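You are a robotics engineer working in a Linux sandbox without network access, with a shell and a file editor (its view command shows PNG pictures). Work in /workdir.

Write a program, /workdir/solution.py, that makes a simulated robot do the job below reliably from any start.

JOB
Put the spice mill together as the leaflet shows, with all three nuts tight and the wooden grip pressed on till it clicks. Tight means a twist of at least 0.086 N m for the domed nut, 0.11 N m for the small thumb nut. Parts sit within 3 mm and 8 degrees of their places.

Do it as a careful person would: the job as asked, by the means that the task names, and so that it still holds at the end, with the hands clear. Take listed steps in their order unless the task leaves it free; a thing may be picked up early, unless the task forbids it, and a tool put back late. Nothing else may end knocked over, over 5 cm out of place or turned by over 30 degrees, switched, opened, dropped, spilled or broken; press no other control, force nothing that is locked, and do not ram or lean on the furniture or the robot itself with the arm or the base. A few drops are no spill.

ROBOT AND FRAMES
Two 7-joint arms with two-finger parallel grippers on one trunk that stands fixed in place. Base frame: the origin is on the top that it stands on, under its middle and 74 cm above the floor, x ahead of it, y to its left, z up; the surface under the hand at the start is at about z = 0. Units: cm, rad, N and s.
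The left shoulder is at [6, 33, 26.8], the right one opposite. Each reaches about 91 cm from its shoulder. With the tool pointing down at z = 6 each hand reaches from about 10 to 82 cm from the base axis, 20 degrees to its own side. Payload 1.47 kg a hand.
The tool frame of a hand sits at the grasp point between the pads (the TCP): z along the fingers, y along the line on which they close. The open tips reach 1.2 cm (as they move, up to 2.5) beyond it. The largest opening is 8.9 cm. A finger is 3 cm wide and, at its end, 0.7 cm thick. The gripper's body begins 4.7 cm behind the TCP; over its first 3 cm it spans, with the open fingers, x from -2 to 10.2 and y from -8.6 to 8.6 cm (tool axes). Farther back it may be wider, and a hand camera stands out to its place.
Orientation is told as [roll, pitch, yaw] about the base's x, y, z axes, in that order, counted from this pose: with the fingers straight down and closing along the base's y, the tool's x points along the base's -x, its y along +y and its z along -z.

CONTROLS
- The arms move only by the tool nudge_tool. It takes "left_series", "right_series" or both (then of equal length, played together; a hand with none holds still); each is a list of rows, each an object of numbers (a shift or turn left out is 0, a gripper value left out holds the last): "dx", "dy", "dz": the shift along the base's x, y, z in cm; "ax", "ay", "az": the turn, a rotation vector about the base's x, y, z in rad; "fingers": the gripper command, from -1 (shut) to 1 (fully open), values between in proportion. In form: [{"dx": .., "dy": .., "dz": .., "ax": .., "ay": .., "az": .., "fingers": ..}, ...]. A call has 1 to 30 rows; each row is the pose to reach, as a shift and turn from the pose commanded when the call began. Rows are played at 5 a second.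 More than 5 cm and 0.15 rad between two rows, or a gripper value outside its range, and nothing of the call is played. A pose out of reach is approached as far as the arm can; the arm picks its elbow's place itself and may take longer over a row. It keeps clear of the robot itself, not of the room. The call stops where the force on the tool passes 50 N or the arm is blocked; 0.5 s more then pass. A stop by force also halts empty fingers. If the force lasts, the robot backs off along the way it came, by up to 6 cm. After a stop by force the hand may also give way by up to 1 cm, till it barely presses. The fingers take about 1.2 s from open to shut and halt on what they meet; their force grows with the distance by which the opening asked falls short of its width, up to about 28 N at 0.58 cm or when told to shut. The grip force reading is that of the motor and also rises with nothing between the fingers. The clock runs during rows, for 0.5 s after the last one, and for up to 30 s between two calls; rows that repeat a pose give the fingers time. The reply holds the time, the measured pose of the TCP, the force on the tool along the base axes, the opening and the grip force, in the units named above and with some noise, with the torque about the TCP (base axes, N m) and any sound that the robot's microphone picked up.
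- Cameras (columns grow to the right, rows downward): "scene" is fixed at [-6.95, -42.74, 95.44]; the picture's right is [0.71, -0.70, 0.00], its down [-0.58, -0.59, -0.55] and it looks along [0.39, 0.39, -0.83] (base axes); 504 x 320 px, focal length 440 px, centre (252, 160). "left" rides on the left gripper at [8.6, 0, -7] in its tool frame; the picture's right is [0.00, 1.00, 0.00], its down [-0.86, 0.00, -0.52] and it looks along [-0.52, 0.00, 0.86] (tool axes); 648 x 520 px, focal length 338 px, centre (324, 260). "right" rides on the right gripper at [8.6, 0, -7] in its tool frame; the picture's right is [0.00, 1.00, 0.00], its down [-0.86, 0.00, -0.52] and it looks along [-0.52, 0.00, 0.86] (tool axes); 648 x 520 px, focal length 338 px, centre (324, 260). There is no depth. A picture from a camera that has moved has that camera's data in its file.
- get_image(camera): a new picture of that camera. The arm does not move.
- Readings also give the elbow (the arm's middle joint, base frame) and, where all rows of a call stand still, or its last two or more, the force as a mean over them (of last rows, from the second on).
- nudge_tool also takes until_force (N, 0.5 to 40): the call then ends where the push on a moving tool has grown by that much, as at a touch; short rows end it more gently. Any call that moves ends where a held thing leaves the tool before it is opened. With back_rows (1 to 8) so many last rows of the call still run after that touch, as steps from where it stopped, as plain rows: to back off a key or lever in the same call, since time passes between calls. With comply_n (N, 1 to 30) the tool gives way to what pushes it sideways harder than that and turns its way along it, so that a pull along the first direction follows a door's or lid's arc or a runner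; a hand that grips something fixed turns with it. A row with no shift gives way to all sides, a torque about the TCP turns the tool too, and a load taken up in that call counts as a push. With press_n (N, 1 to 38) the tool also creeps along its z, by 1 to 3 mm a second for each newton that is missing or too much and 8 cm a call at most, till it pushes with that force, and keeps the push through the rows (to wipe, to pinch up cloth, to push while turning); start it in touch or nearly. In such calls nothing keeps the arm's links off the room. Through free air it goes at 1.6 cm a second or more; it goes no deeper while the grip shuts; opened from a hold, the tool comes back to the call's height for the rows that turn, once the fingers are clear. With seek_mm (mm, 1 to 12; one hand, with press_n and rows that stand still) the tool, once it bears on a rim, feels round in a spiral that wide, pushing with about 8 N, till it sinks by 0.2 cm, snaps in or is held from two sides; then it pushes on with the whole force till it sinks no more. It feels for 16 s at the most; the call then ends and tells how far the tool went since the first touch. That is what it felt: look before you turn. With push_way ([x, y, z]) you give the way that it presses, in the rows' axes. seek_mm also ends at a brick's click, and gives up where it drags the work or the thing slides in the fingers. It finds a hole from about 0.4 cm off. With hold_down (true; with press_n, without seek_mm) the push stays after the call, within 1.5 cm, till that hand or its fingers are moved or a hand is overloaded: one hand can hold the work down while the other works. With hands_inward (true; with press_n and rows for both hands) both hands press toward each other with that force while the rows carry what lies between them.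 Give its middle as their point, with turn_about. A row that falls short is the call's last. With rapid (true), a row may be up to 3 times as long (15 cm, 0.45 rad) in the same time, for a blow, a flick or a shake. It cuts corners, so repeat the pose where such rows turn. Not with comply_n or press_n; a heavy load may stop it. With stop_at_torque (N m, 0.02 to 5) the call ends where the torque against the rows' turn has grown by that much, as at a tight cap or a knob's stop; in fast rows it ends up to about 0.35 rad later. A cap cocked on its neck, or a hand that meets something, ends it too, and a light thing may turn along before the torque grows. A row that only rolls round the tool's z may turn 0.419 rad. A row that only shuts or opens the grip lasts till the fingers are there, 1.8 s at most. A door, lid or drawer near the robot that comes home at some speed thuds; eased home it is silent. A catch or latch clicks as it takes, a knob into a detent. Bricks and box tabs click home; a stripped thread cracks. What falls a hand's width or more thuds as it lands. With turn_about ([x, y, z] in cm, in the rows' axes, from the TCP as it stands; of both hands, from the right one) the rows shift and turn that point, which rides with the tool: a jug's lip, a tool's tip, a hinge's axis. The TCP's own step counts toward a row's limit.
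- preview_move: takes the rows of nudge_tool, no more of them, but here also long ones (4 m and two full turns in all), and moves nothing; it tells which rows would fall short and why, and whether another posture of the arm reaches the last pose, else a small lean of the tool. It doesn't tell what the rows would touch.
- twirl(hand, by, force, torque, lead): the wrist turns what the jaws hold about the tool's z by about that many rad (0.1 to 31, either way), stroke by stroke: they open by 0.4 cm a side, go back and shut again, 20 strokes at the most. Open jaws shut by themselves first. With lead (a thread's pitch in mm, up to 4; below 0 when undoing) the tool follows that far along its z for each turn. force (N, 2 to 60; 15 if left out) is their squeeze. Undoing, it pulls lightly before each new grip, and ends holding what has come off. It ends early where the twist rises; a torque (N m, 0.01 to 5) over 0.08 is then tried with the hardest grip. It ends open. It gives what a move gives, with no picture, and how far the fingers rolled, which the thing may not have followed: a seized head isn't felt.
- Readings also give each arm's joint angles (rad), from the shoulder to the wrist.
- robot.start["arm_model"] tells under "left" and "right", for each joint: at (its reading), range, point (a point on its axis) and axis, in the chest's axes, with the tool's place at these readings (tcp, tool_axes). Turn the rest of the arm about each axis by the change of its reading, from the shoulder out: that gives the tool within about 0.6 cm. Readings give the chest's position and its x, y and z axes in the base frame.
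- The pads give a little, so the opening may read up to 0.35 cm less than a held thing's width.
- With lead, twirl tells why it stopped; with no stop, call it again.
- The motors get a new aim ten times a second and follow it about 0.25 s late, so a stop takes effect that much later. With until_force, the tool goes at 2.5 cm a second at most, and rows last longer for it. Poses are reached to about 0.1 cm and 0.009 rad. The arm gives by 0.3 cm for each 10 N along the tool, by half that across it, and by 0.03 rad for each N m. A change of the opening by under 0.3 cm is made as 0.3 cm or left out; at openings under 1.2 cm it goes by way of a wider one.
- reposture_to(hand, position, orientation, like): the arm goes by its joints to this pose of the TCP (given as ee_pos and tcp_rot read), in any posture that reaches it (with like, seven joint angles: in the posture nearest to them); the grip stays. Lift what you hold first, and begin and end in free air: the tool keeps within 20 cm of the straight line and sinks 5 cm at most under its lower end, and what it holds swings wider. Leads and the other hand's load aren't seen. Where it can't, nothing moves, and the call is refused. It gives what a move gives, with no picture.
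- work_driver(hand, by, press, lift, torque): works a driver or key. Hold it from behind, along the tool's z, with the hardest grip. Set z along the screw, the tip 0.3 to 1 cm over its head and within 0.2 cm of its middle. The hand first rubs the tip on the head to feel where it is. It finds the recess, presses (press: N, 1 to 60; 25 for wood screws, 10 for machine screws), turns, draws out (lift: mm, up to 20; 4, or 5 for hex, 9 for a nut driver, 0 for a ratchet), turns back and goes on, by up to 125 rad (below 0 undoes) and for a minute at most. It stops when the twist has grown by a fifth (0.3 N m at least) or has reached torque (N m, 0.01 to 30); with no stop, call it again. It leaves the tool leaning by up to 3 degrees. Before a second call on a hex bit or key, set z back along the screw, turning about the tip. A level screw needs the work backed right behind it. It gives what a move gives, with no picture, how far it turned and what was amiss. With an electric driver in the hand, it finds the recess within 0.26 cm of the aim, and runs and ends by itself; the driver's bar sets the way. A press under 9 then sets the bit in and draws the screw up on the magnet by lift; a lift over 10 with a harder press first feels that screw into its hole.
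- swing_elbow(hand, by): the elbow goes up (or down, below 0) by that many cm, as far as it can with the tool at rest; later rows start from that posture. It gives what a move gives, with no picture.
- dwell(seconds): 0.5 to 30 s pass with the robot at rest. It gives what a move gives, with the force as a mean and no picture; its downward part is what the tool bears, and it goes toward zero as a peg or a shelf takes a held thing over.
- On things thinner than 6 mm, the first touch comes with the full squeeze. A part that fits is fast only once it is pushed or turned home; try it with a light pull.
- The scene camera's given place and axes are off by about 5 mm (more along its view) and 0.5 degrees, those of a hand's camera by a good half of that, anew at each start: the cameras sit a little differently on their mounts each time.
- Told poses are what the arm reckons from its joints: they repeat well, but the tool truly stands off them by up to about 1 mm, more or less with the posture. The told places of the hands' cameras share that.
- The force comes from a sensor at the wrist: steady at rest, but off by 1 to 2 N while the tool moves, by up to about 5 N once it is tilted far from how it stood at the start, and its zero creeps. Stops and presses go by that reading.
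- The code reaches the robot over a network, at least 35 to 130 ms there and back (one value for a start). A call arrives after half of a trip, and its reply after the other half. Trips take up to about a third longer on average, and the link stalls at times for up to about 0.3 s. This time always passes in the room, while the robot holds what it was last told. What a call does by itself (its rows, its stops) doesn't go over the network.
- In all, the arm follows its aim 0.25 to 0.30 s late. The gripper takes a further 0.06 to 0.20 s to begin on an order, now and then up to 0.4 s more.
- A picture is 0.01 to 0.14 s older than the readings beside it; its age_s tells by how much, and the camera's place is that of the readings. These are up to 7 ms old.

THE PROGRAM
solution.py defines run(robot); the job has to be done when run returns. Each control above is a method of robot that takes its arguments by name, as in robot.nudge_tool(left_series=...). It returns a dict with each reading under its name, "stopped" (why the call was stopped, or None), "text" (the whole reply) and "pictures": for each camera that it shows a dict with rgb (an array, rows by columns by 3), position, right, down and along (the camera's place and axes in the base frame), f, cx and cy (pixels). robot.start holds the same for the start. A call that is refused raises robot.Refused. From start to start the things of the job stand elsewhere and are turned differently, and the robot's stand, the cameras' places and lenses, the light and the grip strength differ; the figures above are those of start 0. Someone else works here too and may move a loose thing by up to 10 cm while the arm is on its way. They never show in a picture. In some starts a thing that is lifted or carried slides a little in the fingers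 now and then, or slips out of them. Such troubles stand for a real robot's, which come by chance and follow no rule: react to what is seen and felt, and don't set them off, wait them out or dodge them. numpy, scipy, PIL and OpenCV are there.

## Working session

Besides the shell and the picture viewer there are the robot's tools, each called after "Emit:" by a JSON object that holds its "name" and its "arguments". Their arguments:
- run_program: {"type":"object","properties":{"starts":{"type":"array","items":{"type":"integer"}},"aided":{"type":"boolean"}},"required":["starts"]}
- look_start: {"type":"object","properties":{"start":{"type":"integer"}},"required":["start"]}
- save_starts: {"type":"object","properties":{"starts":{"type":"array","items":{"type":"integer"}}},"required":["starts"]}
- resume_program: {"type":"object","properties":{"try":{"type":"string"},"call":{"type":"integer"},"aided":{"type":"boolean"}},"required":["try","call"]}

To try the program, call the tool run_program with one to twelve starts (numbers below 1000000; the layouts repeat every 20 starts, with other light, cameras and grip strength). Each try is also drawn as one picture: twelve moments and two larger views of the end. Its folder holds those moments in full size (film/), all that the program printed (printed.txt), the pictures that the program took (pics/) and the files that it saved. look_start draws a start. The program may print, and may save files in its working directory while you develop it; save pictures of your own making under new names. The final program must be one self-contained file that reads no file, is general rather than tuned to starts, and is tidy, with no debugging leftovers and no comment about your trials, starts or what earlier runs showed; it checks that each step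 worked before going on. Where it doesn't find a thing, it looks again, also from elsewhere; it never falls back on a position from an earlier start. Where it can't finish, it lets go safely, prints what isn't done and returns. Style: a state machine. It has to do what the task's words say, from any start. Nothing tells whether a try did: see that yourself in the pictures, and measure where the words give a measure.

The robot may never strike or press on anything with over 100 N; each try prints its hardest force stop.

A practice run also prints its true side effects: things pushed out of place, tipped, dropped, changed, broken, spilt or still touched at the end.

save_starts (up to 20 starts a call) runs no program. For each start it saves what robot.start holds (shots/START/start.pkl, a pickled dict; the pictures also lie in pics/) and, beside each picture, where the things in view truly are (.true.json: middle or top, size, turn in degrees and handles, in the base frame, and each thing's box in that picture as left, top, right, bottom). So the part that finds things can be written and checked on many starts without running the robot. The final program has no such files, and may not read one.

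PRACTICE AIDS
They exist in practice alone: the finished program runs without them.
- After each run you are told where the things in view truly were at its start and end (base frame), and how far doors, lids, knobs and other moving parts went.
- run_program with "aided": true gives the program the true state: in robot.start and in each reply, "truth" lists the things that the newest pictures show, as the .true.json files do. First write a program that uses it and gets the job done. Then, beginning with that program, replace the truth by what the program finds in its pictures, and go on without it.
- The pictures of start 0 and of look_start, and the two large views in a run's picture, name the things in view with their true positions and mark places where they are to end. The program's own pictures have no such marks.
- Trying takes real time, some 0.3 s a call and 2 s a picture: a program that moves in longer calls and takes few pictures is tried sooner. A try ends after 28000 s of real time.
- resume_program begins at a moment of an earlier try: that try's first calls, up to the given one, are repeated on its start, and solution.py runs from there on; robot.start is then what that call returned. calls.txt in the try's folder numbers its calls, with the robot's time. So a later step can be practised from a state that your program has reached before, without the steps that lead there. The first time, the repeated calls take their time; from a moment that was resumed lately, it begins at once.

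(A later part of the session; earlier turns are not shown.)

```bash
cd /workdir; wc -l src/*.py; cat src/90_job.py
```

```text
   270 src/10_shapes.py
    72 src/20_parts.py
   181 src/30_vision.py
   155 src/40_body.py
   174 src/50_search.py
   269 src/60_bench.py
   281 src/70_hands.py
   293 src/80_plans.py
   571 src/90_job.py
   140 src/debug.py
    17 src/gather.py
  2423 total
# ---------------------------------------------------------------- the job

class State(Enum):
    SURVEY = auto()
    SQUARE_BOX = auto()
    NEXT_PART = auto()
    FIND = auto()
    SEARCH = auto()
    CHOOSE = auto()
    GRASP = auto()
    SET_DOWN = auto()
    CARRY = auto()
    LINE_UP = auto()
    SLIDE_IN = auto()
    PUSH_HOME = auto()
    INSERT = auto()
    START_THREAD = auto()
    SCREW = auto()
    PRESS_ON = auto()
    RELEASE = auto()
    CHECK = auto()
    RECOVER = auto()
    FINISH = auto()


# How often a state may be entered for one part.
LIMITS = {State.SURVEY: 3, State.SQUARE_BOX: 6, State.FIND: 24, State.SEARCH: 10, State.CARRY: 14, State.LINE_UP: 24,
          State.PUSH_HOME: 6, State.SCREW: 6, State.PRESS_ON: 4, State.RECOVER: 20}

# The left hand's places, yaws and leans for an overview of the table; the right hand's are their mirror images.
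OVERVIEW = [((34, 3, 26), 0.1, 0.15), ((42, 37, 26), 1.3, 0.45), ((23, 56, 28), 1.9, 0.55),
            ((20, 16, 29), 1.5, 0.2), ((25, 24, 28), 3.1, 0.3), ((31, 17, 26), 4.5, 0.6)]


class Job:
    def __init__(self, robot):
        self.bench = Bench()
        self.rig, self.things = Rig(robot, self.bench), self.bench.things
        self.left, self.right = self.rig.hands
        self.step, self.plan, self.stage, self.views = None, None, 0, []
        self.visits, self.failed, self.last_place = Counter(), [], None
        self.threaded, self.fast, self.resume = False, False, State.SURVEY

    @property
    def hand(self):
        return self.plan.hand

    @property
    def part(self):
        return self.things[self.step.name]

    def run(self, state=State.SURVEY):
        while state is not State.FINISH:
            self.visits[state] += 1
            if self.visits[state] > LIMITS.get(state, np.inf) or self.rig.calls > MOST_CALLS:
                break
            try:
                state = getattr(self, state.name.lower())()
            except Trouble as trouble:
                print(f"{state.name}: {trouble}")
                state = State.RECOVER
        self.finish()

    # ------------------------------------------------------------ looking

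    def look(self, marks, shape, count, spans, slants, views=()):
        """Adds pictures of some points from new sides, taken by the nearer hand if it can."""
        views, target = list(views), marks.mean(0)
        near = min(self.rig.hands, key=lambda hand: abs(hand.home[0][1] - target[1]) + 22 * hand.parked)
        for _ in range(count):
            for hand in (near, near.other):
                hand.other.park()
                pose = hand.vantage(marks, shape, [view.eye for view in views], spans, slants)
                if pose:
                    views.append(hand.picture_from(*pose))
                    break
        if not views:
            raise Trouble("no place to look from")
        return views

    def overview(self, shift):
        views = []
        for hand in self.rig.hands:
            hand.other.park()
            own = []
            for (x, y, z), yaw, lean in OVERVIEW:
                p, R = np.array([x + shift, hand.sign * y, z + abs(shift)], float), tool_axes(hand.sign * yaw, lean)
                q = hand.reach(p, R, self.bench.ground(), hand.other.blocks())
                if q is not None:
                    own.append(hand.picture_from(p, R, q))
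            hand.sight_in(own)
            views += own
        return views

    def survey(self):
        self.things.clear()
        views = self.overview(3 * (self.visits[State.SURVEY] - 1))
        if not self.bench.find_fixtures(views):
            return State.SURVEY
        self.bench.find_parts(Relief(views, *TABLE, 0.25))
        self.bench.measure_all(views)
        for view in views:
            (self.left if view.side == "left" else self.right).mount = view.mount
        self.resume = State.SQUARE_BOX
        return State.SQUARE_BOX

    def find(self):
        self.resume, self.threaded = State.FIND, False
        if self.step.name not in self.things:
            return State.SEARCH
        self.last_place, self.views = self.part.middle, []
        for count in (2, 1):
            span = 19 + self.part.shape.radius
            self.views = self.look(self.part.dots(30), self.part.shape, count, (span, span + 5), (0.7, 0.5, 0.9), self.views)
            if not self.bench.locate(self.step.name, self.views):
                return State.SEARCH
            if tilt(self.part.R) < 0.03:
                break
        return State.CHOOSE

    def search(self):
        """Looks around the place where the part was last seen, and the next time all over the table."""
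        name = self.step.name
        self.things.pop(name, None)
        self.resume, self.bench.leniency = State.FIND, 1 + 0.5 * (self.visits[State.SEARCH] - 1)
        if self.last_place is not None:
            middle, self.last_place = self.last_place * [1, 1, 0], None
            marks = middle + [(x, y, 1.5) for x, y in product((-9, -3, 3, 9), repeat=2)]
            views = self.look(marks, None, 4, (34, 39), (0.3, 0.45))
            self.bench.find_parts(Relief(views, middle[:2] - 24, middle[:2] + 24, 0.2))
        else:
            views, across = [], 3 * (self.visits[State.SEARCH] % 3)
            for board, corner in product(self.bench.boards, [(9, 8), (9, -8), (-11, -9), (-11, 9)]):
                marks = board.t + [(corner[0] + x, corner[1] + y, 1.5) for x, y in product((-4, 4), repeat=2)]
                views = self.look(marks, None, 1, (31 + across, 38), (0.3, 0.45), views)
            self.bench.find_parts(Relief(views, *TABLE, 0.25))
            if name not in self.things:
                self.bench.mistaken.clear()
                self.bench.find_parts_anew(Relief(views + self.overview(across - 3), *TABLE, 0.25))
        return State.FIND

    # ------------------------------------------------------------ taking a part

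    def square_box(self):
        """The drawer goes in from the front, so a box that faces away is turned by its seat ring."""
        box = self.bench.box
        angle = np.clip(-heading(box.R), -1.7, 1.7)
        if abs(angle) < 0.35:
            return State.NEXT_PART
        p = box.t + UP * (BOX_TOP + 0.15 + tip_reach(6.4))
        hand, R, q = self.rig.handiest(p, circle(12), -1.15 * angle)
        hand.other.park()
        hand.travel(p + 6 * UP, R, q)
        hand.grip(7.8)
        if self.bench.follow_box([hand.picture()]) > 1:
            return State.SQUARE_BOX
        if hand.feel(p, 5, 0.3) > 0.3:
            raise Trouble("the fingers did not get round the seat ring")
        hand.grip(SHUT)
        shift = [0, np.clip(self.bench.middle[1] - box.t[1], -3, 3), 0]
        hand.move(hand.p + shift + 0.1 * UP, step=0.5)
        hand.move(hand.p, about_z(1.1 * angle) @ R)
        hand.grip(7.8)
        hand.move(hand.p + 8 * UP)
        self.bench.move_box(box.moved(shift, about_z(angle)))
        self.bench.follow_box(self.look(self.bench.box.dots(30), box.shape, 2, (32, 37), (0.5, 0.3)))
        return State.SQUARE_BOX

    def next_part(self):
        remaining = [step for step in STEPS if step.name not in self.bench.fitted]
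        if not remaining:
            return State.FINISH
        self.step, self.plan = remaining[0], None
        self.visits, self.failed, self.last_place, self.fast, self.bench.leniency = Counter(), [], None, False, 1.0
        return State.FIND

    def choose(self):
        self.plan = Planner(self.rig, self.step, self.failed).plan()
        if not self.plan:
            raise Trouble(f"no way to grasp the {self.step.name}")
        return State.GRASP

    def grasp(self):
        plan, hand, name, width = self.plan, self.hand, self.step.name, self.plan.pinch.band.width
        p, R = plan.pinch.pose(plan.spin, self.part)
        self.failed.append((self.part.middle, R, hand))
        above = way_out(R) * (self.part.skin[:, 2].max() - (p + tip_reach(width) * R[:, 2])[2] + 3.5)
        hand.other.park()
        hand.travel(p + above, R, plan.q)
        hand.grip(plan.opening)
        if not self.bench.confirm(name, hand.picture(), self.views):
            return State.FIND
        p, R = plan.pinch.pose(plan.spin, self.part)
        hand.move(p + above, R, 1.0)
        if hand.feel(p, 4, 0.25) > 0.25:
            raise Trouble(f"the fingers met something beside the {name}")
        hand.grip(SHUT)
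        if not -0.45 < hand.width - width < 0.3:
            raise Trouble(f"the fingers did not close on the {name}")
        centred = hand.p + hand.R[:, 1] * ((p - hand.p) @ hand.R[:, 1])
        hand.load = Load(name, width, *[self.part.within(R, centred)] * 2)
        if hand.feel(hand.p + 3.5 * UP, 12, 0.35) > 0.5:
            hand.feel(p, 2, 0.2)
            hand.let_go(plan.opening)
            raise Trouble(f"the {name} did not come up")
        return State.CARRY if plan.to_seat else State.SET_DOWN

    def set_down(self):
        hand, goal = self.hand, self.plan.goal
        p, R = hand.pose_for(goal.thing)
        self.resume = State.FIND
        hand.other.park()
        hand.travel(p + 5 * UP, R, goal.q)
        if not 0.05 < hand.feel(p + UP * (goal.drop - 1.2), 2.5, 0.2) < 2.3:
            self.failed.append((goal.thing.middle, R, hand))
            raise Trouble(f"the {self.step.name} cannot be put down there")
        hand.let_go(min(hand.width + 1.2, WIDEST))
        hand.move(hand.p + 5 * UP)
        self.things[self.step.name] = goal.thing
        return State.FIND

    # ------------------------------------------------------------ putting it in

    def target(self, height=0.0, aside=(0, 0, 0)):
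        """Where the part is wanted, at some height over its seat."""
        step, base = self.step, self.things[self.step.base]
        thing = Thing(self.part.shape, self.plan.goal.thing.R, np.add(step.seat, aside)).placed(base.R, base.t).moved(height * UP)
        if step.base == "box" and thing.t[2] > 12:
            spindle = self.things["spindle"]
            thing.t[:2] = spindle.at([0, 0, min(thing.middle[2], SPINDLE_TOP) - spindle.t[2]])[:2]
            if step.name == "crank":
                thing.R = about_z(wrap(heading(spindle.R) - heading(thing.R), QUARTER)) @ thing.R
        return thing

    def staged(self):
        return self.target(self.step.stages[self.stage], DRAWER_OUT * (self.step.name == "drawer"))

    def bring_helper(self, marks, poses=()):
        """Takes the other hand to a new side from which it sees these points, clear of the working arm in the given poses."""
        hand, helper = self.hand, self.hand.other
        postures = [q for q in (hand.chain.inverse(p, R, hand.q, 0) for p, R in poses) if q is not None]
        p, R = poses[0] if poses else (hand.p, hand.R)
        helper.grip(SHUT)
        for _ in range(3):
            eyes = [p + R @ CAMERA_AT, *self.plan.eyes[-2:] * bool(poses)]
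            pose = helper.vantage(marks, self.part.shape, eyes, (23, 27, 32), (1.05, 0.85, 1.25), postures)
            if not pose:
                return
            with suppress(Shortfall):
                helper.travel(*pose)
                self.plan.eyes += (helper.p + helper.R @ CAMERA_AT,)
                return

    def both_views(self):
        return [hand.picture() for hand in self.rig.hands if not hand.parked]

    def carry(self):
        hand, step, self.stage, self.resume = self.hand, self.step, 0, State.FIND
        hand.other.park()
        staged = self.staged()
        p, R = hand.pose_for(staged)
        top = max(self.things[name].skin[:, 2].max() for name in ("box", *self.bench.fitted))
        hand.travel(p + UP * max(3, top + 2 - staged.t[2]), R, self.plan.goal.q)
        seat, _ = hand.pose_for(self.target(0, DRAWER_LET_GO * (step.name == "drawer")))
        carried, self.things[step.name] = self.part, staged
        lower = staged.dots(60)
        lower = lower[lower[:, 2] < staged.t[2] + 2.5]
        marks = np.r_[lower, np.linspace(staged.t - 0.7 * UP, staged.t - 2 * UP, len(lower))] if step.name != "drawer" else lower
        self.bring_helper(marks, [(p, R), (seat, R), (seat + 5.5 * UP, R)])
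        self.things[step.name] = carried
        views = self.both_views()
        if self.bench.follow_box(views) > 1.5:
            return State.CARRY
        self.measure(views)
        return State.LINE_UP

    def measure(self, views):
        """Measures the held part together with the mill, so that the cameras' errors cancel.

        The part counts as sitting the way it was grasped, unless the pictures clearly show that it has slid or pivoted."""
        hand, load, kind = self.hand, self.hand.load, KIND[self.step.name]
        grasped = load.anchor.placed(hand.R, hand.p)
        firm, loose = (grip_tie(hand.R[:, 1], grasped.R[:, 2], kind in ("hopper", "ring", "spindle"), free) for free in (False, True))

        def fit(starts, tie):
            return max((refine(start, views, (3, 3, 2, 1.5), tie) for start in starts),
                       key=lambda thing: support(thing, views)[0] - 0.1 * distance(thing.middle, grasped.middle))

        def pivoted(thing):
            return fit([thing.moved(R=turn(angle * hand.R[:, 1])) for angle in (0, *both(0.15), *both(0.3))], loose)

        slides = product((-0.6, -0.3, 0, 0.3, 0.6), [0], (-0.4, 0, 0.3, 0.6, 0.9))
        still, slid = fit([grasped], firm), fit([self.part, *(grasped.moved(hand.R @ slide) for slide in slides)], firm)
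        for_slide = 0.1 if sum(support(slid, [view])[0] > 0 for view in views) > 1 else 0.2
        for_pivot = 0.15 if self.step.sweep else 0.05
        options = [(still, firm, 0), (slid, firm, for_slide), (pivoted(still), loose, for_pivot), (pivoted(slid), loose, for_slide + for_pivot)]
        part, tie, _ = max(options, key=lambda option: max(support(option[0], views)[0], 0.35) - option[2])
        part, = self.bench.measure_mill(views, [part], [tie])
        load.thing = (keyed(kind, part, views) if kind in KEYS else part).within(hand.R, hand.p)
        if support(part, views)[0] > support(still, views)[0] + 0.22:
            load.anchor = load.thing
        if self.step.name == "crank":
            self.things["spindle"] = keyed("spindle", self.things["spindle"], views)
        hand.read()

    def line_up(self):
        hand = self.hand
        p, R = hand.pose_for(self.staged())
        hand.move(np.array([*p[:2], hand.p[2]]), R, 1.0)
        if hand.feel(p, 3, 0.4) > 0.3:
            raise Trouble(f"the {self.step.name} touched too early")
        for _ in range(3):
            self.measure(self.both_views())
            staged = self.staged()
            miss = distance(self.part.t, staged.t) + 3 * angle_between(self.part.R, staged.R)
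            hand.move(*hand.pose_for(staged), 1.0)
            if miss < 0.25:
                break
        return State.SLIDE_IN if self.step.name == "drawer" else State.INSERT

    def slide_in(self):
        hand, out = self.hand, self.hand.p
        aside = [(0, 0, 0), (0, 0, -0.15), (0, 0.17, -0.05), (0, -0.17, -0.05), (0, 0, 0.12)][(self.visits[State.SLIDE_IN] - 1) % 5]
        plinth, entered, inside = (hand.pose_for(self.target(0, place + aside))[0]
                                   for place in (DRAWER_ON_PLINTH, DRAWER_ENTERED, DRAWER_LET_GO))
        hand.feel(np.array([*plinth[:2], out[2]]), 3, 0.15)
        hand.feel(plinth, 3, 0.1)
        if hand.feel(entered, 3.5, 0.15) > 0.5 or hand.feel(inside, 7, 0.2) > 1.8:
            hand.move(np.array([*out[:2], hand.p[2]]), step=1.0)
            hand.move(out, step=1.0)
            return self.missed()
        self.resume = State.PUSH_HOME
        hand.let_go(hand.width + 1.2)
        hand.move(hand.p + 4 * UP)
        return State.PUSH_HOME

    def push_home(self):
        """Pushes the drawer in by its knob; where the fingers come to a stop tells whether it is home."""
        hand, seat = self.hand, self.target()
        knob = np.array([-7.0, 0, 1.0 + tip_reach(0)])
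        before = self.part.at(knob - [0.9, 0, 0])
        hand.move(np.array([*before[:2], hand.p[2]]), seat.R @ tool_axes(self.plan.spin))
        hand.grip(SHUT)
        hand.feel(before, 3, 0.3)
        hand.feel(seat.at(knob + [0.7, 0, 0]), 2 + 2 * self.visits[State.PUSH_HOME], 0.15)
        stop = hand.p
        hand.move(hand.p - seat.R[:, 0])
        hand.move(hand.p + 11 * UP)
        self.bench.follow_box(self.both_views())
        seat = self.target()
        short = knob[0] - seat.own(stop)[0]
        self.things["drawer"] = seat.moved(-max(short, 0) * seat.R[:, 0])
        if short < -0.45:
            self.last_place = seat.at(DRAWER_OUT)
            return State.SEARCH
        return State.PUSH_HOME if short > 0.22 else self.done()

    def stir(self, radius, angle):
        """Moves the part about under a light push, so that it finds its hole."""
        hand, part = self.hand, self.part
        hand.press([hand.pose_for(Thing(part.shape, about_z(angle * np.sin(a)) @ part.R,
                                        part.t + radius * np.array([np.cos(2 * a), np.sin(2 * a), 0]) * (a > 0)))
                    for a in (*circle(14)[1:], 0)], 3)

    def insert(self):
        hand, step, self.resume, self.rig.heard = self.hand, self.step, State.CHECK, ""
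        last = self.stage + 1 == len(step.stages)
        height = (self.plan.goal.drop or -0.15) if last else step.stages[self.stage + 1]
        p, start = hand.pose_for(self.target(height))[0], hand.p
        allowed, wide = 0.2 - min(height, 0) + step.proud, self.plan.misses % 2
        hand.tare()
        for k, radius in enumerate((0.1, 0.2, 0.3, 0.4, 0) if wide else (0.07, 0.14, 0.22, 0.1, 0)):
            if hand.p[2] - p[2] < 0.05 or hand.feel(p) < allowed + 0.45 * (k > 2 and step.sweep > 0):
                if not last:
                    self.stage += 1
                    return State.LINE_UP
                return State.START_THREAD if step.sweep else State.RELEASE
            if radius:
                self.stir(radius, step.wiggle * (k + 1) / 4)
                p[:2] = hand.p[:2]
        hand.move(np.array([*hand.p[:2], start[2]]), step=1.0)
        return self.missed()

    def missed(self):
        """The part is lined up anew; every second time it is brought anew."""
        self.plan.misses += 1
        if self.plan.misses % 2 == 0:
            raise Trouble(f"the {self.step.name} does not go in")
        return State.LINE_UP

    def release(self):
        hand = self.hand
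        if self.step.name == "crank":
            hand.move(*hand.pose_for(Thing(self.part.shape, self.bench.box.R @ self.plan.goal.thing.R, self.part.t)))
        hand.let_go(min(hand.width + 0.8, WIDEST))
        hand.feel(hand.p + 2.5 * UP, 5, 0.4)
        hand.grip(min(hand.width + 2, WIDEST))
        hand.move(hand.p + 3 * UP)
        return State.CHECK

    # ------------------------------------------------------------ nuts and grip

    def cage_crank(self):
        """The other hand's fingers stand on both sides of the crank, so that it cannot swing."""
        helper, crank, box = self.hand.other, self.things["crank"], self.bench.box

        def pose(way):
            R = tool_axes(way + np.pi, -1.0)
            return box.t + about_z(way) @ [8.3, 0, 15.3] - tip_reach(2.2) * R[:, 2], R

        p, R = pose(heading(crank.R))
        q = helper.reach(p - 11 * R[:, 2], R, self.bench.ground(), self.hand.blocks())
        if q is None:
            raise Trouble("no way to hold the crank")
        helper.travel(p - 11 * R[:, 2], R, q)
        helper.grip(6)
        if helper.feel(p, 4, 0.4) > 0.5:
            raise Trouble("the fingers did not get round the crank")
        helper.grip(2.2)
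        helper.move(*pose(heading(box.R) - QUARTER + 0.06), 0.5)

    def uncage_crank(self):
        helper = self.hand.other
        helper.grip(5)
        helper.move(helper.p - 11 * helper.R[:, 2])
        self.things["crank"] = Thing(SHAPES["crank"], self.bench.box.R @ about_z(-QUARTER), self.things["crank"].t)

    def start_thread(self):
        """Turns the nut under a light push, then tries with a light pull whether it has found its thread."""
        hand, step = self.hand, self.step
        hand.other.park()
        for _ in range(3):
            nut, angles = self.part, np.linspace(0, step.sweep / 3, 7)[1:]
            hand.press([hand.pose_for(Thing(nut.shape, about_z(-a) @ nut.R, nut.t + hand.give)) for a in angles], 4)
        nut, pulls = self.part, []
        for _ in range(6):
            hand.play([(hand.p + 0.15 * UP, hand.R)] * 3)
            pulls.append(-hand.force[2])
            if pulls[-1] > 2.6 or len(pulls) > 1 and min(pulls[-2:]) > 1.3:
                hand.load, self.threaded, self.things[step.name] = None, True, nut
                return State.SCREW
        hand.move(hand.p + 0.6 * UP)
        self.plan.troubles += 1
        raise Trouble(f"the {step.name} did not find its thread")

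    def screw(self):
        hand, step, nut, opening = self.hand, self.step, self.part, self.plan.pinch.band.width + 0.7
        first = heading(self.bench.box.R @ self.plan.goal.thing.R) + self.plan.spin
        centre = self.plan.pinch.pose(0, Thing(nut.shape, np.eye(3), nut.t))[0]
        lowest = centre[2] - (nut.t[2] - step.seat[2])
        if distance(hand.p, centre) > 1:
            hand.travel(centre + 5 * UP, tool_axes(first), self.plan.goal.q)
            hand.grip(opening + 0.8)
            if hand.feel(centre, 4, 0.25) > 0.3:
                raise Trouble(f"the fingers did not get round the {step.name}")
        hand.grip(opening)
        hand.move(centre)
        if step.name == "domed nut":
            self.cage_crank()
        hand.tare()
        self.fast = any(hand.stroke(first, step.sweep, opening, PITCH * (hand.p[2] > lowest)) and self.tighten(first - step.sweep)
                        for _ in range(34))
        hand.grip(opening + 0.2)
        hand.move(hand.p + 5 * UP)
        if step.name == "domed nut":
            self.uncage_crank()
        self.things[step.name] = self.target()
        return State.CHECK

    def tighten(self, last):
        """Turns on in small steps, as far as the stroke allows, until the wrist feels the twist that is asked."""
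        hand = self.hand
        for k in range(8):
            if k > 1 and hand.torque[2] < 0.04 or wrap(heading(hand.R @ DOWN) - last) < -0.1:
                break
            hand.play([(hand.p, about_z(-a) @ hand.R) for a in (0.03, 0.06, 0.06, 0.06)])
            if hand.torque[2] > self.step.torque:
                return True
        return False

    def press_on(self):
        """Presses the grip down; its dome lies between the fingertips, so that the crank cannot swing away."""
        p = self.part.at([0, 0, 3.35]) + tip_reach(1.4) * UP
        hand, R, q = self.rig.handiest(p, np.add(heading(self.things["crank"].R), ACROSS))
        self.plan.hand = hand
        hand.other.park()
        hand.travel(p + 4 * UP, R, q)
        hand.grip(1.4)
        if hand.feel(p - 0.7 * UP, 3, 0.2) < 0.05:
            raise Trouble("the fingers did not meet the grip")
        for force in (14, 22, 28, 34, 40):
            hand.feel(hand.p - (0.4 + 0.04 * force) * UP, force, 0.1)
            if self.clicked:
                break
        hand.move(hand.p + 5 * UP)
        return State.CHECK

    @property
    def clicked(self):
        return "snap" in self.rig.heard or "click" in self.rig.heard

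    # ------------------------------------------------------------ checking and ending

    def check(self):
        step, kind = self.step, KIND[self.step.name]
        if self.hand.other.parked or step.sweep:
            self.bring_helper(self.target().dots(40))
        self.views = views = self.both_views()
        self.bench.follow_box(views)
        self.bench.measure_mill(views)
        seat = self.target()
        if step.name == "crank":
            seat.R = self.bench.box.R @ self.plan.goal.thing.R
        seated = self.bench.swung(seat, views) if step.name == "crank" else refine(seat, views, (3, 2, 1.5), STANDING)
        tie = FREE if step.name == "crank" else STANDING
        raised = best_of([refine(seat.moved(s * UP), views, (3, 2, 1.5), tie) for s in (0.5, 0.9, 1.3, 1.8, 2.4, 3)], views)
        self.hand.other.park()
        if raised.t[2] > seat.t[2] + 0.45 and support(raised, views)[0] > max(support(seated, views)[0] + 0.08, 0.45):
            self.things[step.name], self.resume = raised, State.CHECK if self.threaded else State.FIND
            return State.SCREW if self.threaded else State.CHOOSE
        if support(seated, views)[0] < 0.35 or step.sweep and not self.threaded:
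            self.last_place = seat.middle
            return State.SEARCH
        self.things[step.name] = seated if kind in ("spindle", "crank", "grip") else seat
        if step.sweep and not self.fast:
            return State.SCREW
        return State.PRESS_ON if step.name == "grip" and not self.clicked else self.done()

    def done(self):
        self.bench.fitted.append(self.step.name)
        return State.NEXT_PART

    def replan(self, to_seat):
        """Looks for another way for the held part: to its seat, or else to the table."""
        plan, planner = self.plan, Planner(self.rig, self.step, self.failed)
        grasp = plan.hand, plan.pinch, plan.spin
        seat = to_seat and planner.seat_goal(*grasp)
        ways = (UPRIGHT, LYING, ANYHOW) if KIND[self.step.name] in ROUND else (UPRIGHT, ANYHOW)
        goal = seat or next(filter(None, (planner.table_goal(*grasp, tips) for tips in ways)), None)
        if goal:
            plan.goal, plan.to_seat = goal, bool(seat)

    def recover(self):
        if self.plan and self.hand.load:
            self.plan.troubles += 1
            self.replan(self.plan.to_seat and self.plan.troubles < 3)
            return State.CARRY if self.plan.to_seat else State.SET_DOWN
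        for hand in self.rig.hands:
            with suppress(Shortfall):
                if hand.p[2] < 28:
                    hand.grip(min(hand.width + 0.8, WIDEST))
                    hand.feel(hand.p + 5 * way_out(hand.R), 8, 0.5)
        if self.resume is State.CHECK:
            self.hand.other.park()
        return self.resume

    def finish(self):
        for hand in self.rig.hands:
            with suppress(Trouble):
                if hand.load:
                    self.replan(False)
                    if not self.plan.to_seat:
                        self.set_down()
            with suppress(Trouble):
                hand.park()
        undone = [step.name for step in STEPS if step.name not in self.bench.fitted]
        print(f"Not done: {', '.join(undone)}." if undone else "The spice mill is put together.")


def run(robot):
    Job(robot).run()
```

```bash
cd /workdir; cat src/70_hands.py; cat src/20_parts.py
```

```text
# ---------------------------------------------------------------- moving the arms

SHUT = 0.0
PITCH = 0.1
MOST_CALLS = 2500


class Trouble(Exception):
    """A step did not go as meant."""


class Shortfall(Trouble):
    """The robot would not make a move, or not all of it."""


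@dataclass
class Load:
    name: str
    width: float
    thing: Thing  # in the tool's frame
    anchor: Thing  # the same, as it was grasped or has clearly slid since


class Rig:
    def __init__(self, robot, bench):
        self.robot, self.bench, self.reply, self.calls, self.heard = robot, bench, robot.start, 0, ""
        self.hands = [Hand(self, side) for side in ("left", "right")]
        self.hands[0].other, self.hands[1].other = self.hands[::-1]

    def call(self, control, **arguments):
        self.calls += 1
        try:
            self.reply = getattr(self.robot, control)(**arguments)
        except self.robot.Refused as refusal:
            raise Shortfall(f"refused: {refusal}") from None
        self.heard += str(self.reply.get("heard") or "")
        for hand in self.hands:
            hand.read()
        return self.reply["stopped"]

    def handiest(self, p, yaws, sweep=0.0):
        """The hand, the tool's axes and the posture that best reach a point from above at one of these yaws."""
        options = [(hand, R, hand.reach(p, R, self.bench.ground(), hand.other.blocks(hand.other.home_q), sweep))
                   for hand in self.hands for R in map(tool_axes, yaws)]
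        options = [option for option in options if option[2] is not None]
        if not options:
            raise Trouble("no hand reaches there")
        return min(options, key=lambda option: option[0].strain(p, option[2]))


class Hand:
    def __init__(self, rig, side):
        self.rig, self.bench, self.side, self.chain = rig, rig.bench, side, Chain(rig.robot.start, side)
        self.sign = 1 if side == "left" else -1
        self.mount, self.load, self.other, self.barred, self.zero = np.zeros(6), None, None, [], np.zeros((2, 3))
        self.shoulder = Block(both(9.5), both(9.5), (17, 36), at=self.chain.points[0] * [1, 1, 0])
        self.home = np.array([20, 55 * self.sign, 32]), tool_axes(-2.15 * self.sign)
        self.home_q = next(self.chain.postures(*self.home))
        self.read()

    def read(self):
        def reading(key):
            return np.array(self.rig.reply[f"{self.side}_{key}"], float)

        self.p, self.R, self.q = reading("ee_pos"), from_angles(reading("tcp_rot")), reading("joint angles")
        self.width, (self.force, self.torque) = float(reading("grip_width")), [reading("ft_force"), reading("ft_torque")] - self.zero
        if self.load:
            self.bench.things[self.load.name] = self.load.thing.placed(self.R, self.p)

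    def tare(self):
        self.zero = self.zero + [self.force, self.torque]
        self.read()

    def pose_for(self, thing):
        """The tool's pose that brings the held part to this pose."""
        R = thing.R @ self.load.thing.R.T
        return thing.t - R @ self.load.thing.t, R

    def blocks(self, q=None):
        p, R = (self.p, self.R) if q is None else self.chain.forward(q)[:2]
        return [Blocks(finger_blocks(self.width) + palm_blocks(self.width), R, p),
                Blocks(self.chain.link_blocks(self.q if q is None else q) + [self.shoulder])]

    def picture(self):
        picture = self.rig.robot.get_image(camera=self.side)["pictures"][self.side]
        own = [Blocks(finger_blocks(self.width) + palm_blocks(self.width)[-4:], self.R, self.p, 0.06),
               Blocks(self.chain.link_blocks(self.q)[:2])]
        return View(picture, self.side, self.mount, own + self.other.blocks(), self.bench.things)

    def sight_in(self, views):
        """Corrects the camera's mount by where its pictures, the last from this pose, show the fingertips."""
        told = views[-1].project(self.p + self.R @ [1.29, 0, tip_reach(self.width)])
        miss = (told - fingertips(views, told)) * 12 / views[-1].f
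        if np.linalg.norm(miss) < 1:
            self.mount = self.mount + np.linalg.solve(UNKNOWN_MOUNT, 300 ** 2 * miss @ AT_TIPS)
        for view in views:
            view.set_mount(self.mount)

    def fits(self, q, ground, obstacles, margin=1.5):
        """Whether the arm keeps clear of the things, of itself and of the obstacles in this posture."""
        p, R, joints, _ = self.chain.forward(q)
        palm = np.r_[palm_dots(4.0)[::3], finger_dots(2.0)[::15]] @ R.T + p
        limb = np.r_[np.linspace(joints[3], joints[4], 7), np.linspace(joints[4], p - 19 * R[:, 2], 4)]
        return (distance(p[:2], self.other.chain.points[0][:2]) > 27 and ground.gap(limb, 6) > 5.5
                and Blocks(self.chain.link_blocks(q)[:2] + [CAMERA_STAND]).distance(palm).min() > 2
                and Blocks([CAMERA_STAND]).distance(limb).min() > 7
                and all(blocks.distance(palm).min() > margin and blocks.distance(limb).min() > margin + 4.5 for blocks in obstacles))

    def strain(self, p, q):
        """How awkward a posture is, with the hand at p."""
        return self.chain.strain(q) + 0.05 * max(-self.sign * p[1] - 5, 0)

    def reach(self, p, R, ground, obstacles, sweep=0.0, margin=1.5):
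        """A posture for the pose from which the wrist can still turn clockwise by `sweep`, or None."""
        for q in self.chain.postures(p, R):
            wrist = q[6] - sweep * self.chain.forward(q)[3][6, 2]
            if abs(wrist) < 2.98 and all(distance(q, bad) > 0.4 for bad in self.barred) and self.fits(q, ground, obstacles, margin):
                return q
        return None

    def route(self, p, R, q, least=0, obstacles=()):
        """How high to rise before and after the swing to a pose so that it is free, with the posture after it."""
        ground, obstacles = self.bench.ground(self.load and self.load.name), [*self.other.blocks(), *obstacles]
        width, berth = round(self.width, 1), 2.5 if distance(p, self.p) < 25 else 5
        dots = np.vstack([finger_dots(width)[::5], palm_dots(width)[::2], *([self.load.thing.dots(100)] if self.load else [])])

        def free(q):
            tcp, tool, _, _ = self.chain.forward(q)
            radius = berth if min(distance(tcp[:2], p[:2]), distance(tcp[:2], self.p[:2])) > 8 else 2.5
            return ground.gap(dots @ tool.T + tcp, radius) > 2.5 and self.fits(q, ground, obstacles, 0.5)

        for height in (height for height in (0, 16, 22, 28, 34, 40, 46) if height >= least):
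            start, end = (np.array([*point[:2], max(point[2], height)]) for point in (self.p, p))
            first, last = self.chain.inverse(start, self.R, self.q, 0), self.chain.inverse(end, R, q)
            if first is not None and last is not None:
                level = np.linspace(first, last, 8 + int(distance(start, end) / 4 + 4 * np.abs(last - first).max()))
                upright = np.r_[np.linspace(self.q, first, 5)[1:-1], np.linspace(last, q, 5)[1:-1]]
                if all(map(free, level)) and all(self.fits(posture, ground, obstacles, 0.5) for posture in upright):
                    return start, end, last
        return None

    def travel(self, p, R, q):
        """Goes to a pose; where the robot refuses, on a higher way with shorter legs. A posture that fails is barred."""
        for least, bow in ((0, 12), (28, 4)):
            try:
                return self.swing(p, R, q, least, bow)
            except Shortfall as shortfall:
                reason = shortfall
        self.barred.append(q)
        raise reason

    def swing(self, p, R, q, least, most_bow):
        """Swings to a pose by the joints, in legs that are short enough for the arm to take them as planned."""
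        start, end, q = self.route(p, R, q, least) or (*(np.array([*point[:2], max(point[2], 34)]) for point in (self.p, p)), q)
        if start[2] > self.p[2] + 0.1:
            self.move(start)
        bow = distance(self.chain.forward((self.q + q) / 2)[0], (self.p + end) / 2)
        for posture in np.linspace(self.q, q, 2 + int(np.sqrt(bow / most_bow)))[1:-1]:
            self.repose(*self.chain.forward(posture)[:2], posture)
        self.repose(end, R, q)
        if end[2] > p[2] + 0.1:
            self.move(p, R)

    def repose(self, p, R, q):
        stopped = self.rig.call("reposture_to", hand=self.side, position=[float(x) for x in p],
                                orientation=[float(x) for x in to_angles(R)], like=[float(x) for x in q])
        self.mind_load()
        if stopped or distance(self.p, p) > 1:
            raise Trouble(f"the {self.side} arm did not get there: {stopped}")

    @property
    def parked(self):
        return distance(self.p, self.home[0]) < 1 and angle_between(self.R, self.home[1]) < 0.1

    def park(self):
        if not self.parked:
            self.travel(*self.home, self.home_q)

    def mind_load(self):
        if self.load and self.width < self.load.width * 0.6 - 0.2:
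            name, self.load = self.load.name, None
            raise Trouble(f"the {name} slipped out")

    def play(self, poses, **options):
        """Plays poses, each with an opening or without, and tells whether the call was stopped."""
        rows = []
        for p, R, *opening in poses:
            row = dict(zip(("dx", "dy", "dz", "ax", "ay", "az"), [*(p - self.p), *turn_vector(R @ self.R.T)]))
            row.update({"fingers": np.clip(2 * width / WIDEST - 1, -1, 1) for width in opening})
            rows.append({key: float(value) for key, value in row.items()})
        stopped = self.rig.call("nudge_tool", **{f"{self.side}_series": rows}, **options)
        self.mind_load()
        if "out of reach" in self.rig.reply["text"]:
            raise Shortfall(f"the {self.side} arm fell short")
        return bool(stopped)

    def press(self, poses, force):
        self.play(poses, press_n=float(np.clip(force + self.zero[0, 2], 1.5, 8)), push_way=[0, 0, -1])

    @property
    def give(self):
        """The shift that eases a sideways push."""
        return 0.03 * np.clip(self.force, -4, 4) * [1, 1, 0]

    def stroke(self, first, sweep, opening, pitch):
        """Opens the fingers, turns them back to the first yaw, shuts them and turns on; tells whether the twist has risen."""
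        yaw, p = first - sweep / 2 + wrap(heading(self.R @ DOWN) - first + sweep / 2), self.p + self.give
        back = np.linspace(yaw, first, int(abs(first - yaw) / 0.38) + 2)
        self.play([(p, tool_axes(a), opening) for a in (yaw, *back)] + [(p, tool_axes(first), SHUT)])
        if self.width < opening - 1.3:
            raise Trouble("the fingers closed on nothing")
        on = [(self.p - pitch * a / (2 * np.pi) * UP, about_z(-a) @ self.R) for a in np.linspace(0, sweep, 7)[1:]]
        return self.play(on, stop_at_torque=0.1) or self.torque[2] > 0.1

    def grip(self, width):
        self.play([(self.p, self.R, width)] * 2)

    def let_go(self, width):
        self.load = None
        self.grip(width)

    def line(self, p, R, step):
        swivel = turn_vector(R @ self.R.T)
        count = int(max(distance(p, self.p) / step, np.linalg.norm(swivel) / 0.12)) + 1
        return [(self.p + (p - self.p) * s, turn(swivel * s) @ self.R) for s in np.arange(1, count + 1) / count]

    def move(self, p, R=None, step=2.5):
        """A straight move through free air."""
        R = self.R if R is None else R
        for _ in range(2):
            poses = self.line(p, R, step) + [(p, R)] * 2
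            for k in range(0, len(poses), 30):
                if self.play(poses[k:k + 30]):
                    raise Trouble(f"the {self.side} hand was stopped: {self.rig.reply['stopped']}")
            if distance(self.p, p) < 0.3:
                return
        if distance(self.p, p) > 0.6:
            raise Shortfall(f"the {self.side} arm fell short")

    def feel(self, p, force=3.0, step=0.15):
        """A straight move that ends at a touch; tells how much of the way is left."""
        way = unit(p - self.p)
        for _ in range(int(distance(p, self.p) / step / 28) + 1):
            if self.play(self.line(p, self.R, step)[:30], until_force=force):
                break
        return (p - self.p) @ way

    def vantage(self, marks, shape, eyes, spans, slants, postures=()):
        """The pose and posture for the best look at some points, from another side than the other eyes, or None.

        The other arm may come to stand in the given postures; the look is meant for the first of them."""
        target, ground, body = marks.mean(0), self.bench.ground(), self.other.blocks(*postures[:1])
        obstacles = [blocks for q in (None, *postures) for blocks in self.other.blocks(q)]
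        options = []
        for span, slant, bearing, upright in product(spans, slants, circle(18), (False, True)):
            p, R = camera_pose(target, span, bearing, slant, upright)
            sides = [(unit(eye - target), unit(p + R @ CAMERA_AT - target)) for eye in eyes]
            alike = [2 - abs(np.sin(bearing - np.arctan2(a[1], a[0]))) - np.linalg.norm(np.cross(a, b)) for a, b in sides]
            cost = 1.2 * max(alike, default=0) + 0.04 * span + 0.4 * abs(slant - slants[0]) + 0.5 * (1 + R[2, 2])
            options.append((cost + 0.04 * angle_between(R, self.R), p, R))
        good = []
        for cost, p, R in sorted(options, key=lambda option: option[0]):
            bound = min((option[0] for option in good), default=np.inf)
            if cost > bound:
                break
            if ground.gap(np.r_[finger_dots(0.5)[::5], palm_dots(0.5)[::2]] @ R.T + p, 2.5) < 2.5:
                continue
            eye = p + R @ CAMERA_AT
            cost += 4 * np.mean(~in_sight(marks + 0.7 * unit(eye - marks), eye, body, self.bench.things, shape))
            q = self.reach(p, R, ground, obstacles, margin=3.5) if cost < bound else None
            if q is not None and cost + self.chain.strain(q) < bound and self.route(p, R, q, 0, obstacles[2:]):
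                good.append((cost + self.chain.strain(q), p, R, q))
        return good[-1][1:] if good else None

    def picture_from(self, p, R, q):
        self.travel(p, R, q)
        if abs(self.width - 0.5) > 0.3:
            self.grip(0.5)
        return self.picture()


# ---------------------------------------------------------------- the things of the job
# Each has its origin under its middle; the box's x points to its back.

BOARD_TOP, BOX_TOP, STUD_Y, PIN_X = 0.8, 7.2, 6.8, 8.55
SPINDLE_FOOT, CRANK_FOOT, SPINDLE_TOP = 4.9, 16, 18.2

SHAPES = {
    "box": Shape(
        [Block(both(6), both(8.2), (1.2, BOX_TOP)), Block((-6.4, 6.6), both(8.8), (0, 1.2)), tube(2.55, 3.2, BOX_TOP, 7.9)]
        + [Turned([(0, BOX_TOP), (0.9, BOX_TOP), (0.9, 8), (0.3, 8), (0.3, 9.5), (0, 9.5)], at=(0, y, 0)) for y in both(STUD_Y)],
        [Block(both(3.3), both(0.45), (BOX_TOP, 7.9)), Block((-6, 4), both(3), (1.2, 4.6)), tube(0, 0.65, 4.9, BOX_TOP)], gap=0.4),
    "drawer": Shape(
        [Block((-3.7, 5.5), both(2.8), (0, 3.2)),
         Turned([(0, 3.7), (0.35, 3.7), (0.35, 4.4), (0.8, 4.8), (0.8, 5.5), (0, 5.5)], at=(0, 0, 1.6), R=about_y(-np.pi / 2))],
        [Block((-3.25, 5.05), both(2.35), (0.45, 3.2))], gap=0.35, rounding=0.2),
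    "spindle": Shape([tube(0, 0.6, 0, 11.25), Block(both(0.4), both(0.4), (11.25, 12.15)), tube(0, 0.3, 12.15, 13.3)]),
    "cone": Shape([Turned([(0.62, 0), (1.55, 0), (1.55, 0.8), (1.03, 2), (0.62, 2)])]),
    "ring": Shape([tube(1.8, 2.4, 0, 2)] + [Block((s * 2.3, s * 3.1), both(0.28), (0, 0.65)) for s in both(1)], rounding=0.08),
    "hopper": Shape(
        [Turned([(2.52, 0), (2.9, 0), (2.9, 1.1), (3.9, 5), (3.55, 5), (2.52, 1.1)]), tube(0.69, 1.08, 3.2, 4)]
        + [Block(both(1.11), (s * 2.7, s * 7.9), (0, 0.4)) for s in both(1)]
        + [Block(both(0.25), (s * 0.9, s * 3.3), (3.5, 4)) for s in both(1)],
        [tube(0, 0.38, 0, 0.4, at=(0, y, 0)) for y in both(STUD_Y)], gap=0.35, rounding=0.12),
    "thumb nut": Shape([Turned([(0.3, 0), (0.6, 0), (0.6, 1.04), (1.08, 1.04), (1.08, 2), (0.3, 2)])], rounding=0.04),
    "cover": Shape([Turned([(0.69, 0), (3.45, 0), (3.45, 0.5), (3.9, 0.5), (3.9, 0.8), (1.18, 1.4), (1.18, 2.6), (0.69, 2.6)])], gap=0.35),
    "collar": Shape([tube(0.7, 1.3, 0, 1)], rounding=0.1),
    "crank": Shape(
        [Block(both(1.1), both(1.1), (0, 1)), Block((1.1, 9.5), both(0.8), (0, 0.52)), tube(0, 0.25, 0.52, 2.4, at=(PIN_X, 0, 0))],
        [Block(both(0.45), both(0.45), (0, 1))], rounding=0.1),
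    "washer": Shape([tube(0.39, 1.15, 0, 0.3)], rounding=0.06),
    "domed nut": Shape([Turned([(0.3, 0), (1.28, 0), (1.28, 1.05), (1.15, 1.05), (1.05, 1.5), (0.75, 1.95), (0.3, 2.2),
                                (0, 2.2), (0, 1.2), (0.3, 1.2)])], rounding=0.08),
    "grip": Shape([Turned([(0.27, 0), (0.8, 0), (1.28, 1.18), (1.28, 2.6), (0.98, 3.2), (0.39, 3.5), (0, 3.5), (0, 2), (0.27, 2)])]),
    "board": Shape([Block(both(14), both(11), (0, BOARD_TOP))], gap=0.6, rounding=0.05),
    "holder": Shape([tube(0.7, 1.54, 0, 3)]),
    "rails": Shape([Block(both(1.9), (s * 3.17, s * 3.83), (0, 0.85)) for s in both(1)]),
    "peg": Shape([tube(0, 0.8, -1, 0), tube(0, 0.28, 0, 0.7)]),
    "leaflet": Shape([Block((0, 0.3), both(21), (0, 32), R=about_y(0.6))], gap=1.0),
}

# What stands on each of the two boards, and the parts that are kept on it.
FITTINGS = [{"holder": (9, -7.2, BOARD_TOP)}, {"rails": (10, 2.5, BOARD_TOP), "peg": (-10, 7.5, 1.8)}]
KEPT_ON = {"spindle": "holder", "washer": "peg"}

# The small features that show how a nearly round part is turned, with the angle after which they repeat.
KEYS = {
    "spindle": (Shape([Block(both(0.4), both(0.4), (11.25, 12.15))], gap=0.12), np.pi / 2),
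    "ring": (Shape([Block((s * 2.4, s * 3.1), both(0.28), (0, 0.65)) for s in both(1)], gap=0.12), np.pi),
}
KNOB = Shape(SHAPES["drawer"].solids[1:], gap=0.15)
ROUND = ("cone", "thumb nut", "cover", "collar", "washer", "domed nut", "grip")
SAME_WAY_UP = ("collar", "washer")

# From the largest part to the least: the length of edge that it shows, then its lightness, redness and yellowness.
LOOKS = {
    "hopper": (38, (-1.7, -0.7), (0.35, 1.05), (-0.3, -0.1)),
    "drawer": (21, (-0.95, 0.1), (-0.15, 0.2), (-0.05, 0.35)),
    "cover": (13, (-0.5, 0.4), (-0.3, -0.1), (-0.38, -0.17)),
    "crank": (15, (-1.3, -0.3), (-0.4, 0), (-0.36, -0.15)),
    "spindle": (4.5, (-0.8, 0.4), (-0.4, -0.15), (-0.35, -0.1)),
    "washer": (3.5, (-0.5, 0.8), (-0.4, -0.1), (-0.4, -0.1)),
    "ring": (9, (-0.7, 0), (-0.4, -0.12), (-0.33, -0.1)),
    "cone": (5, (-0.8, 0.2), (-0.4, -0.12), (-0.36, -0.15)),
    "collar": (6, (-1.85, -0.5), (-0.3, 0.05), (-0.33, 0.03)),
    "domed nut": (5.5, (-1.1, -0.1), (-0.15, 0.2), (0.1, 0.8)),
    "thumb nut": (3.5, (-1.3, 0.5), (-0.25, 0.3), (-0.25, 0.8)),
    "grip": (2.5, (-0.45, 0.3), (-0.15, 0.1), (-0.05, 0.2)),
}
NAMES = {kind: ["left thumb nut", "right thumb nut"] if kind == "thumb nut" else [kind] for kind in LOOKS}
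KIND = {name: kind for kind, names in NAMES.items() for name in names}
```

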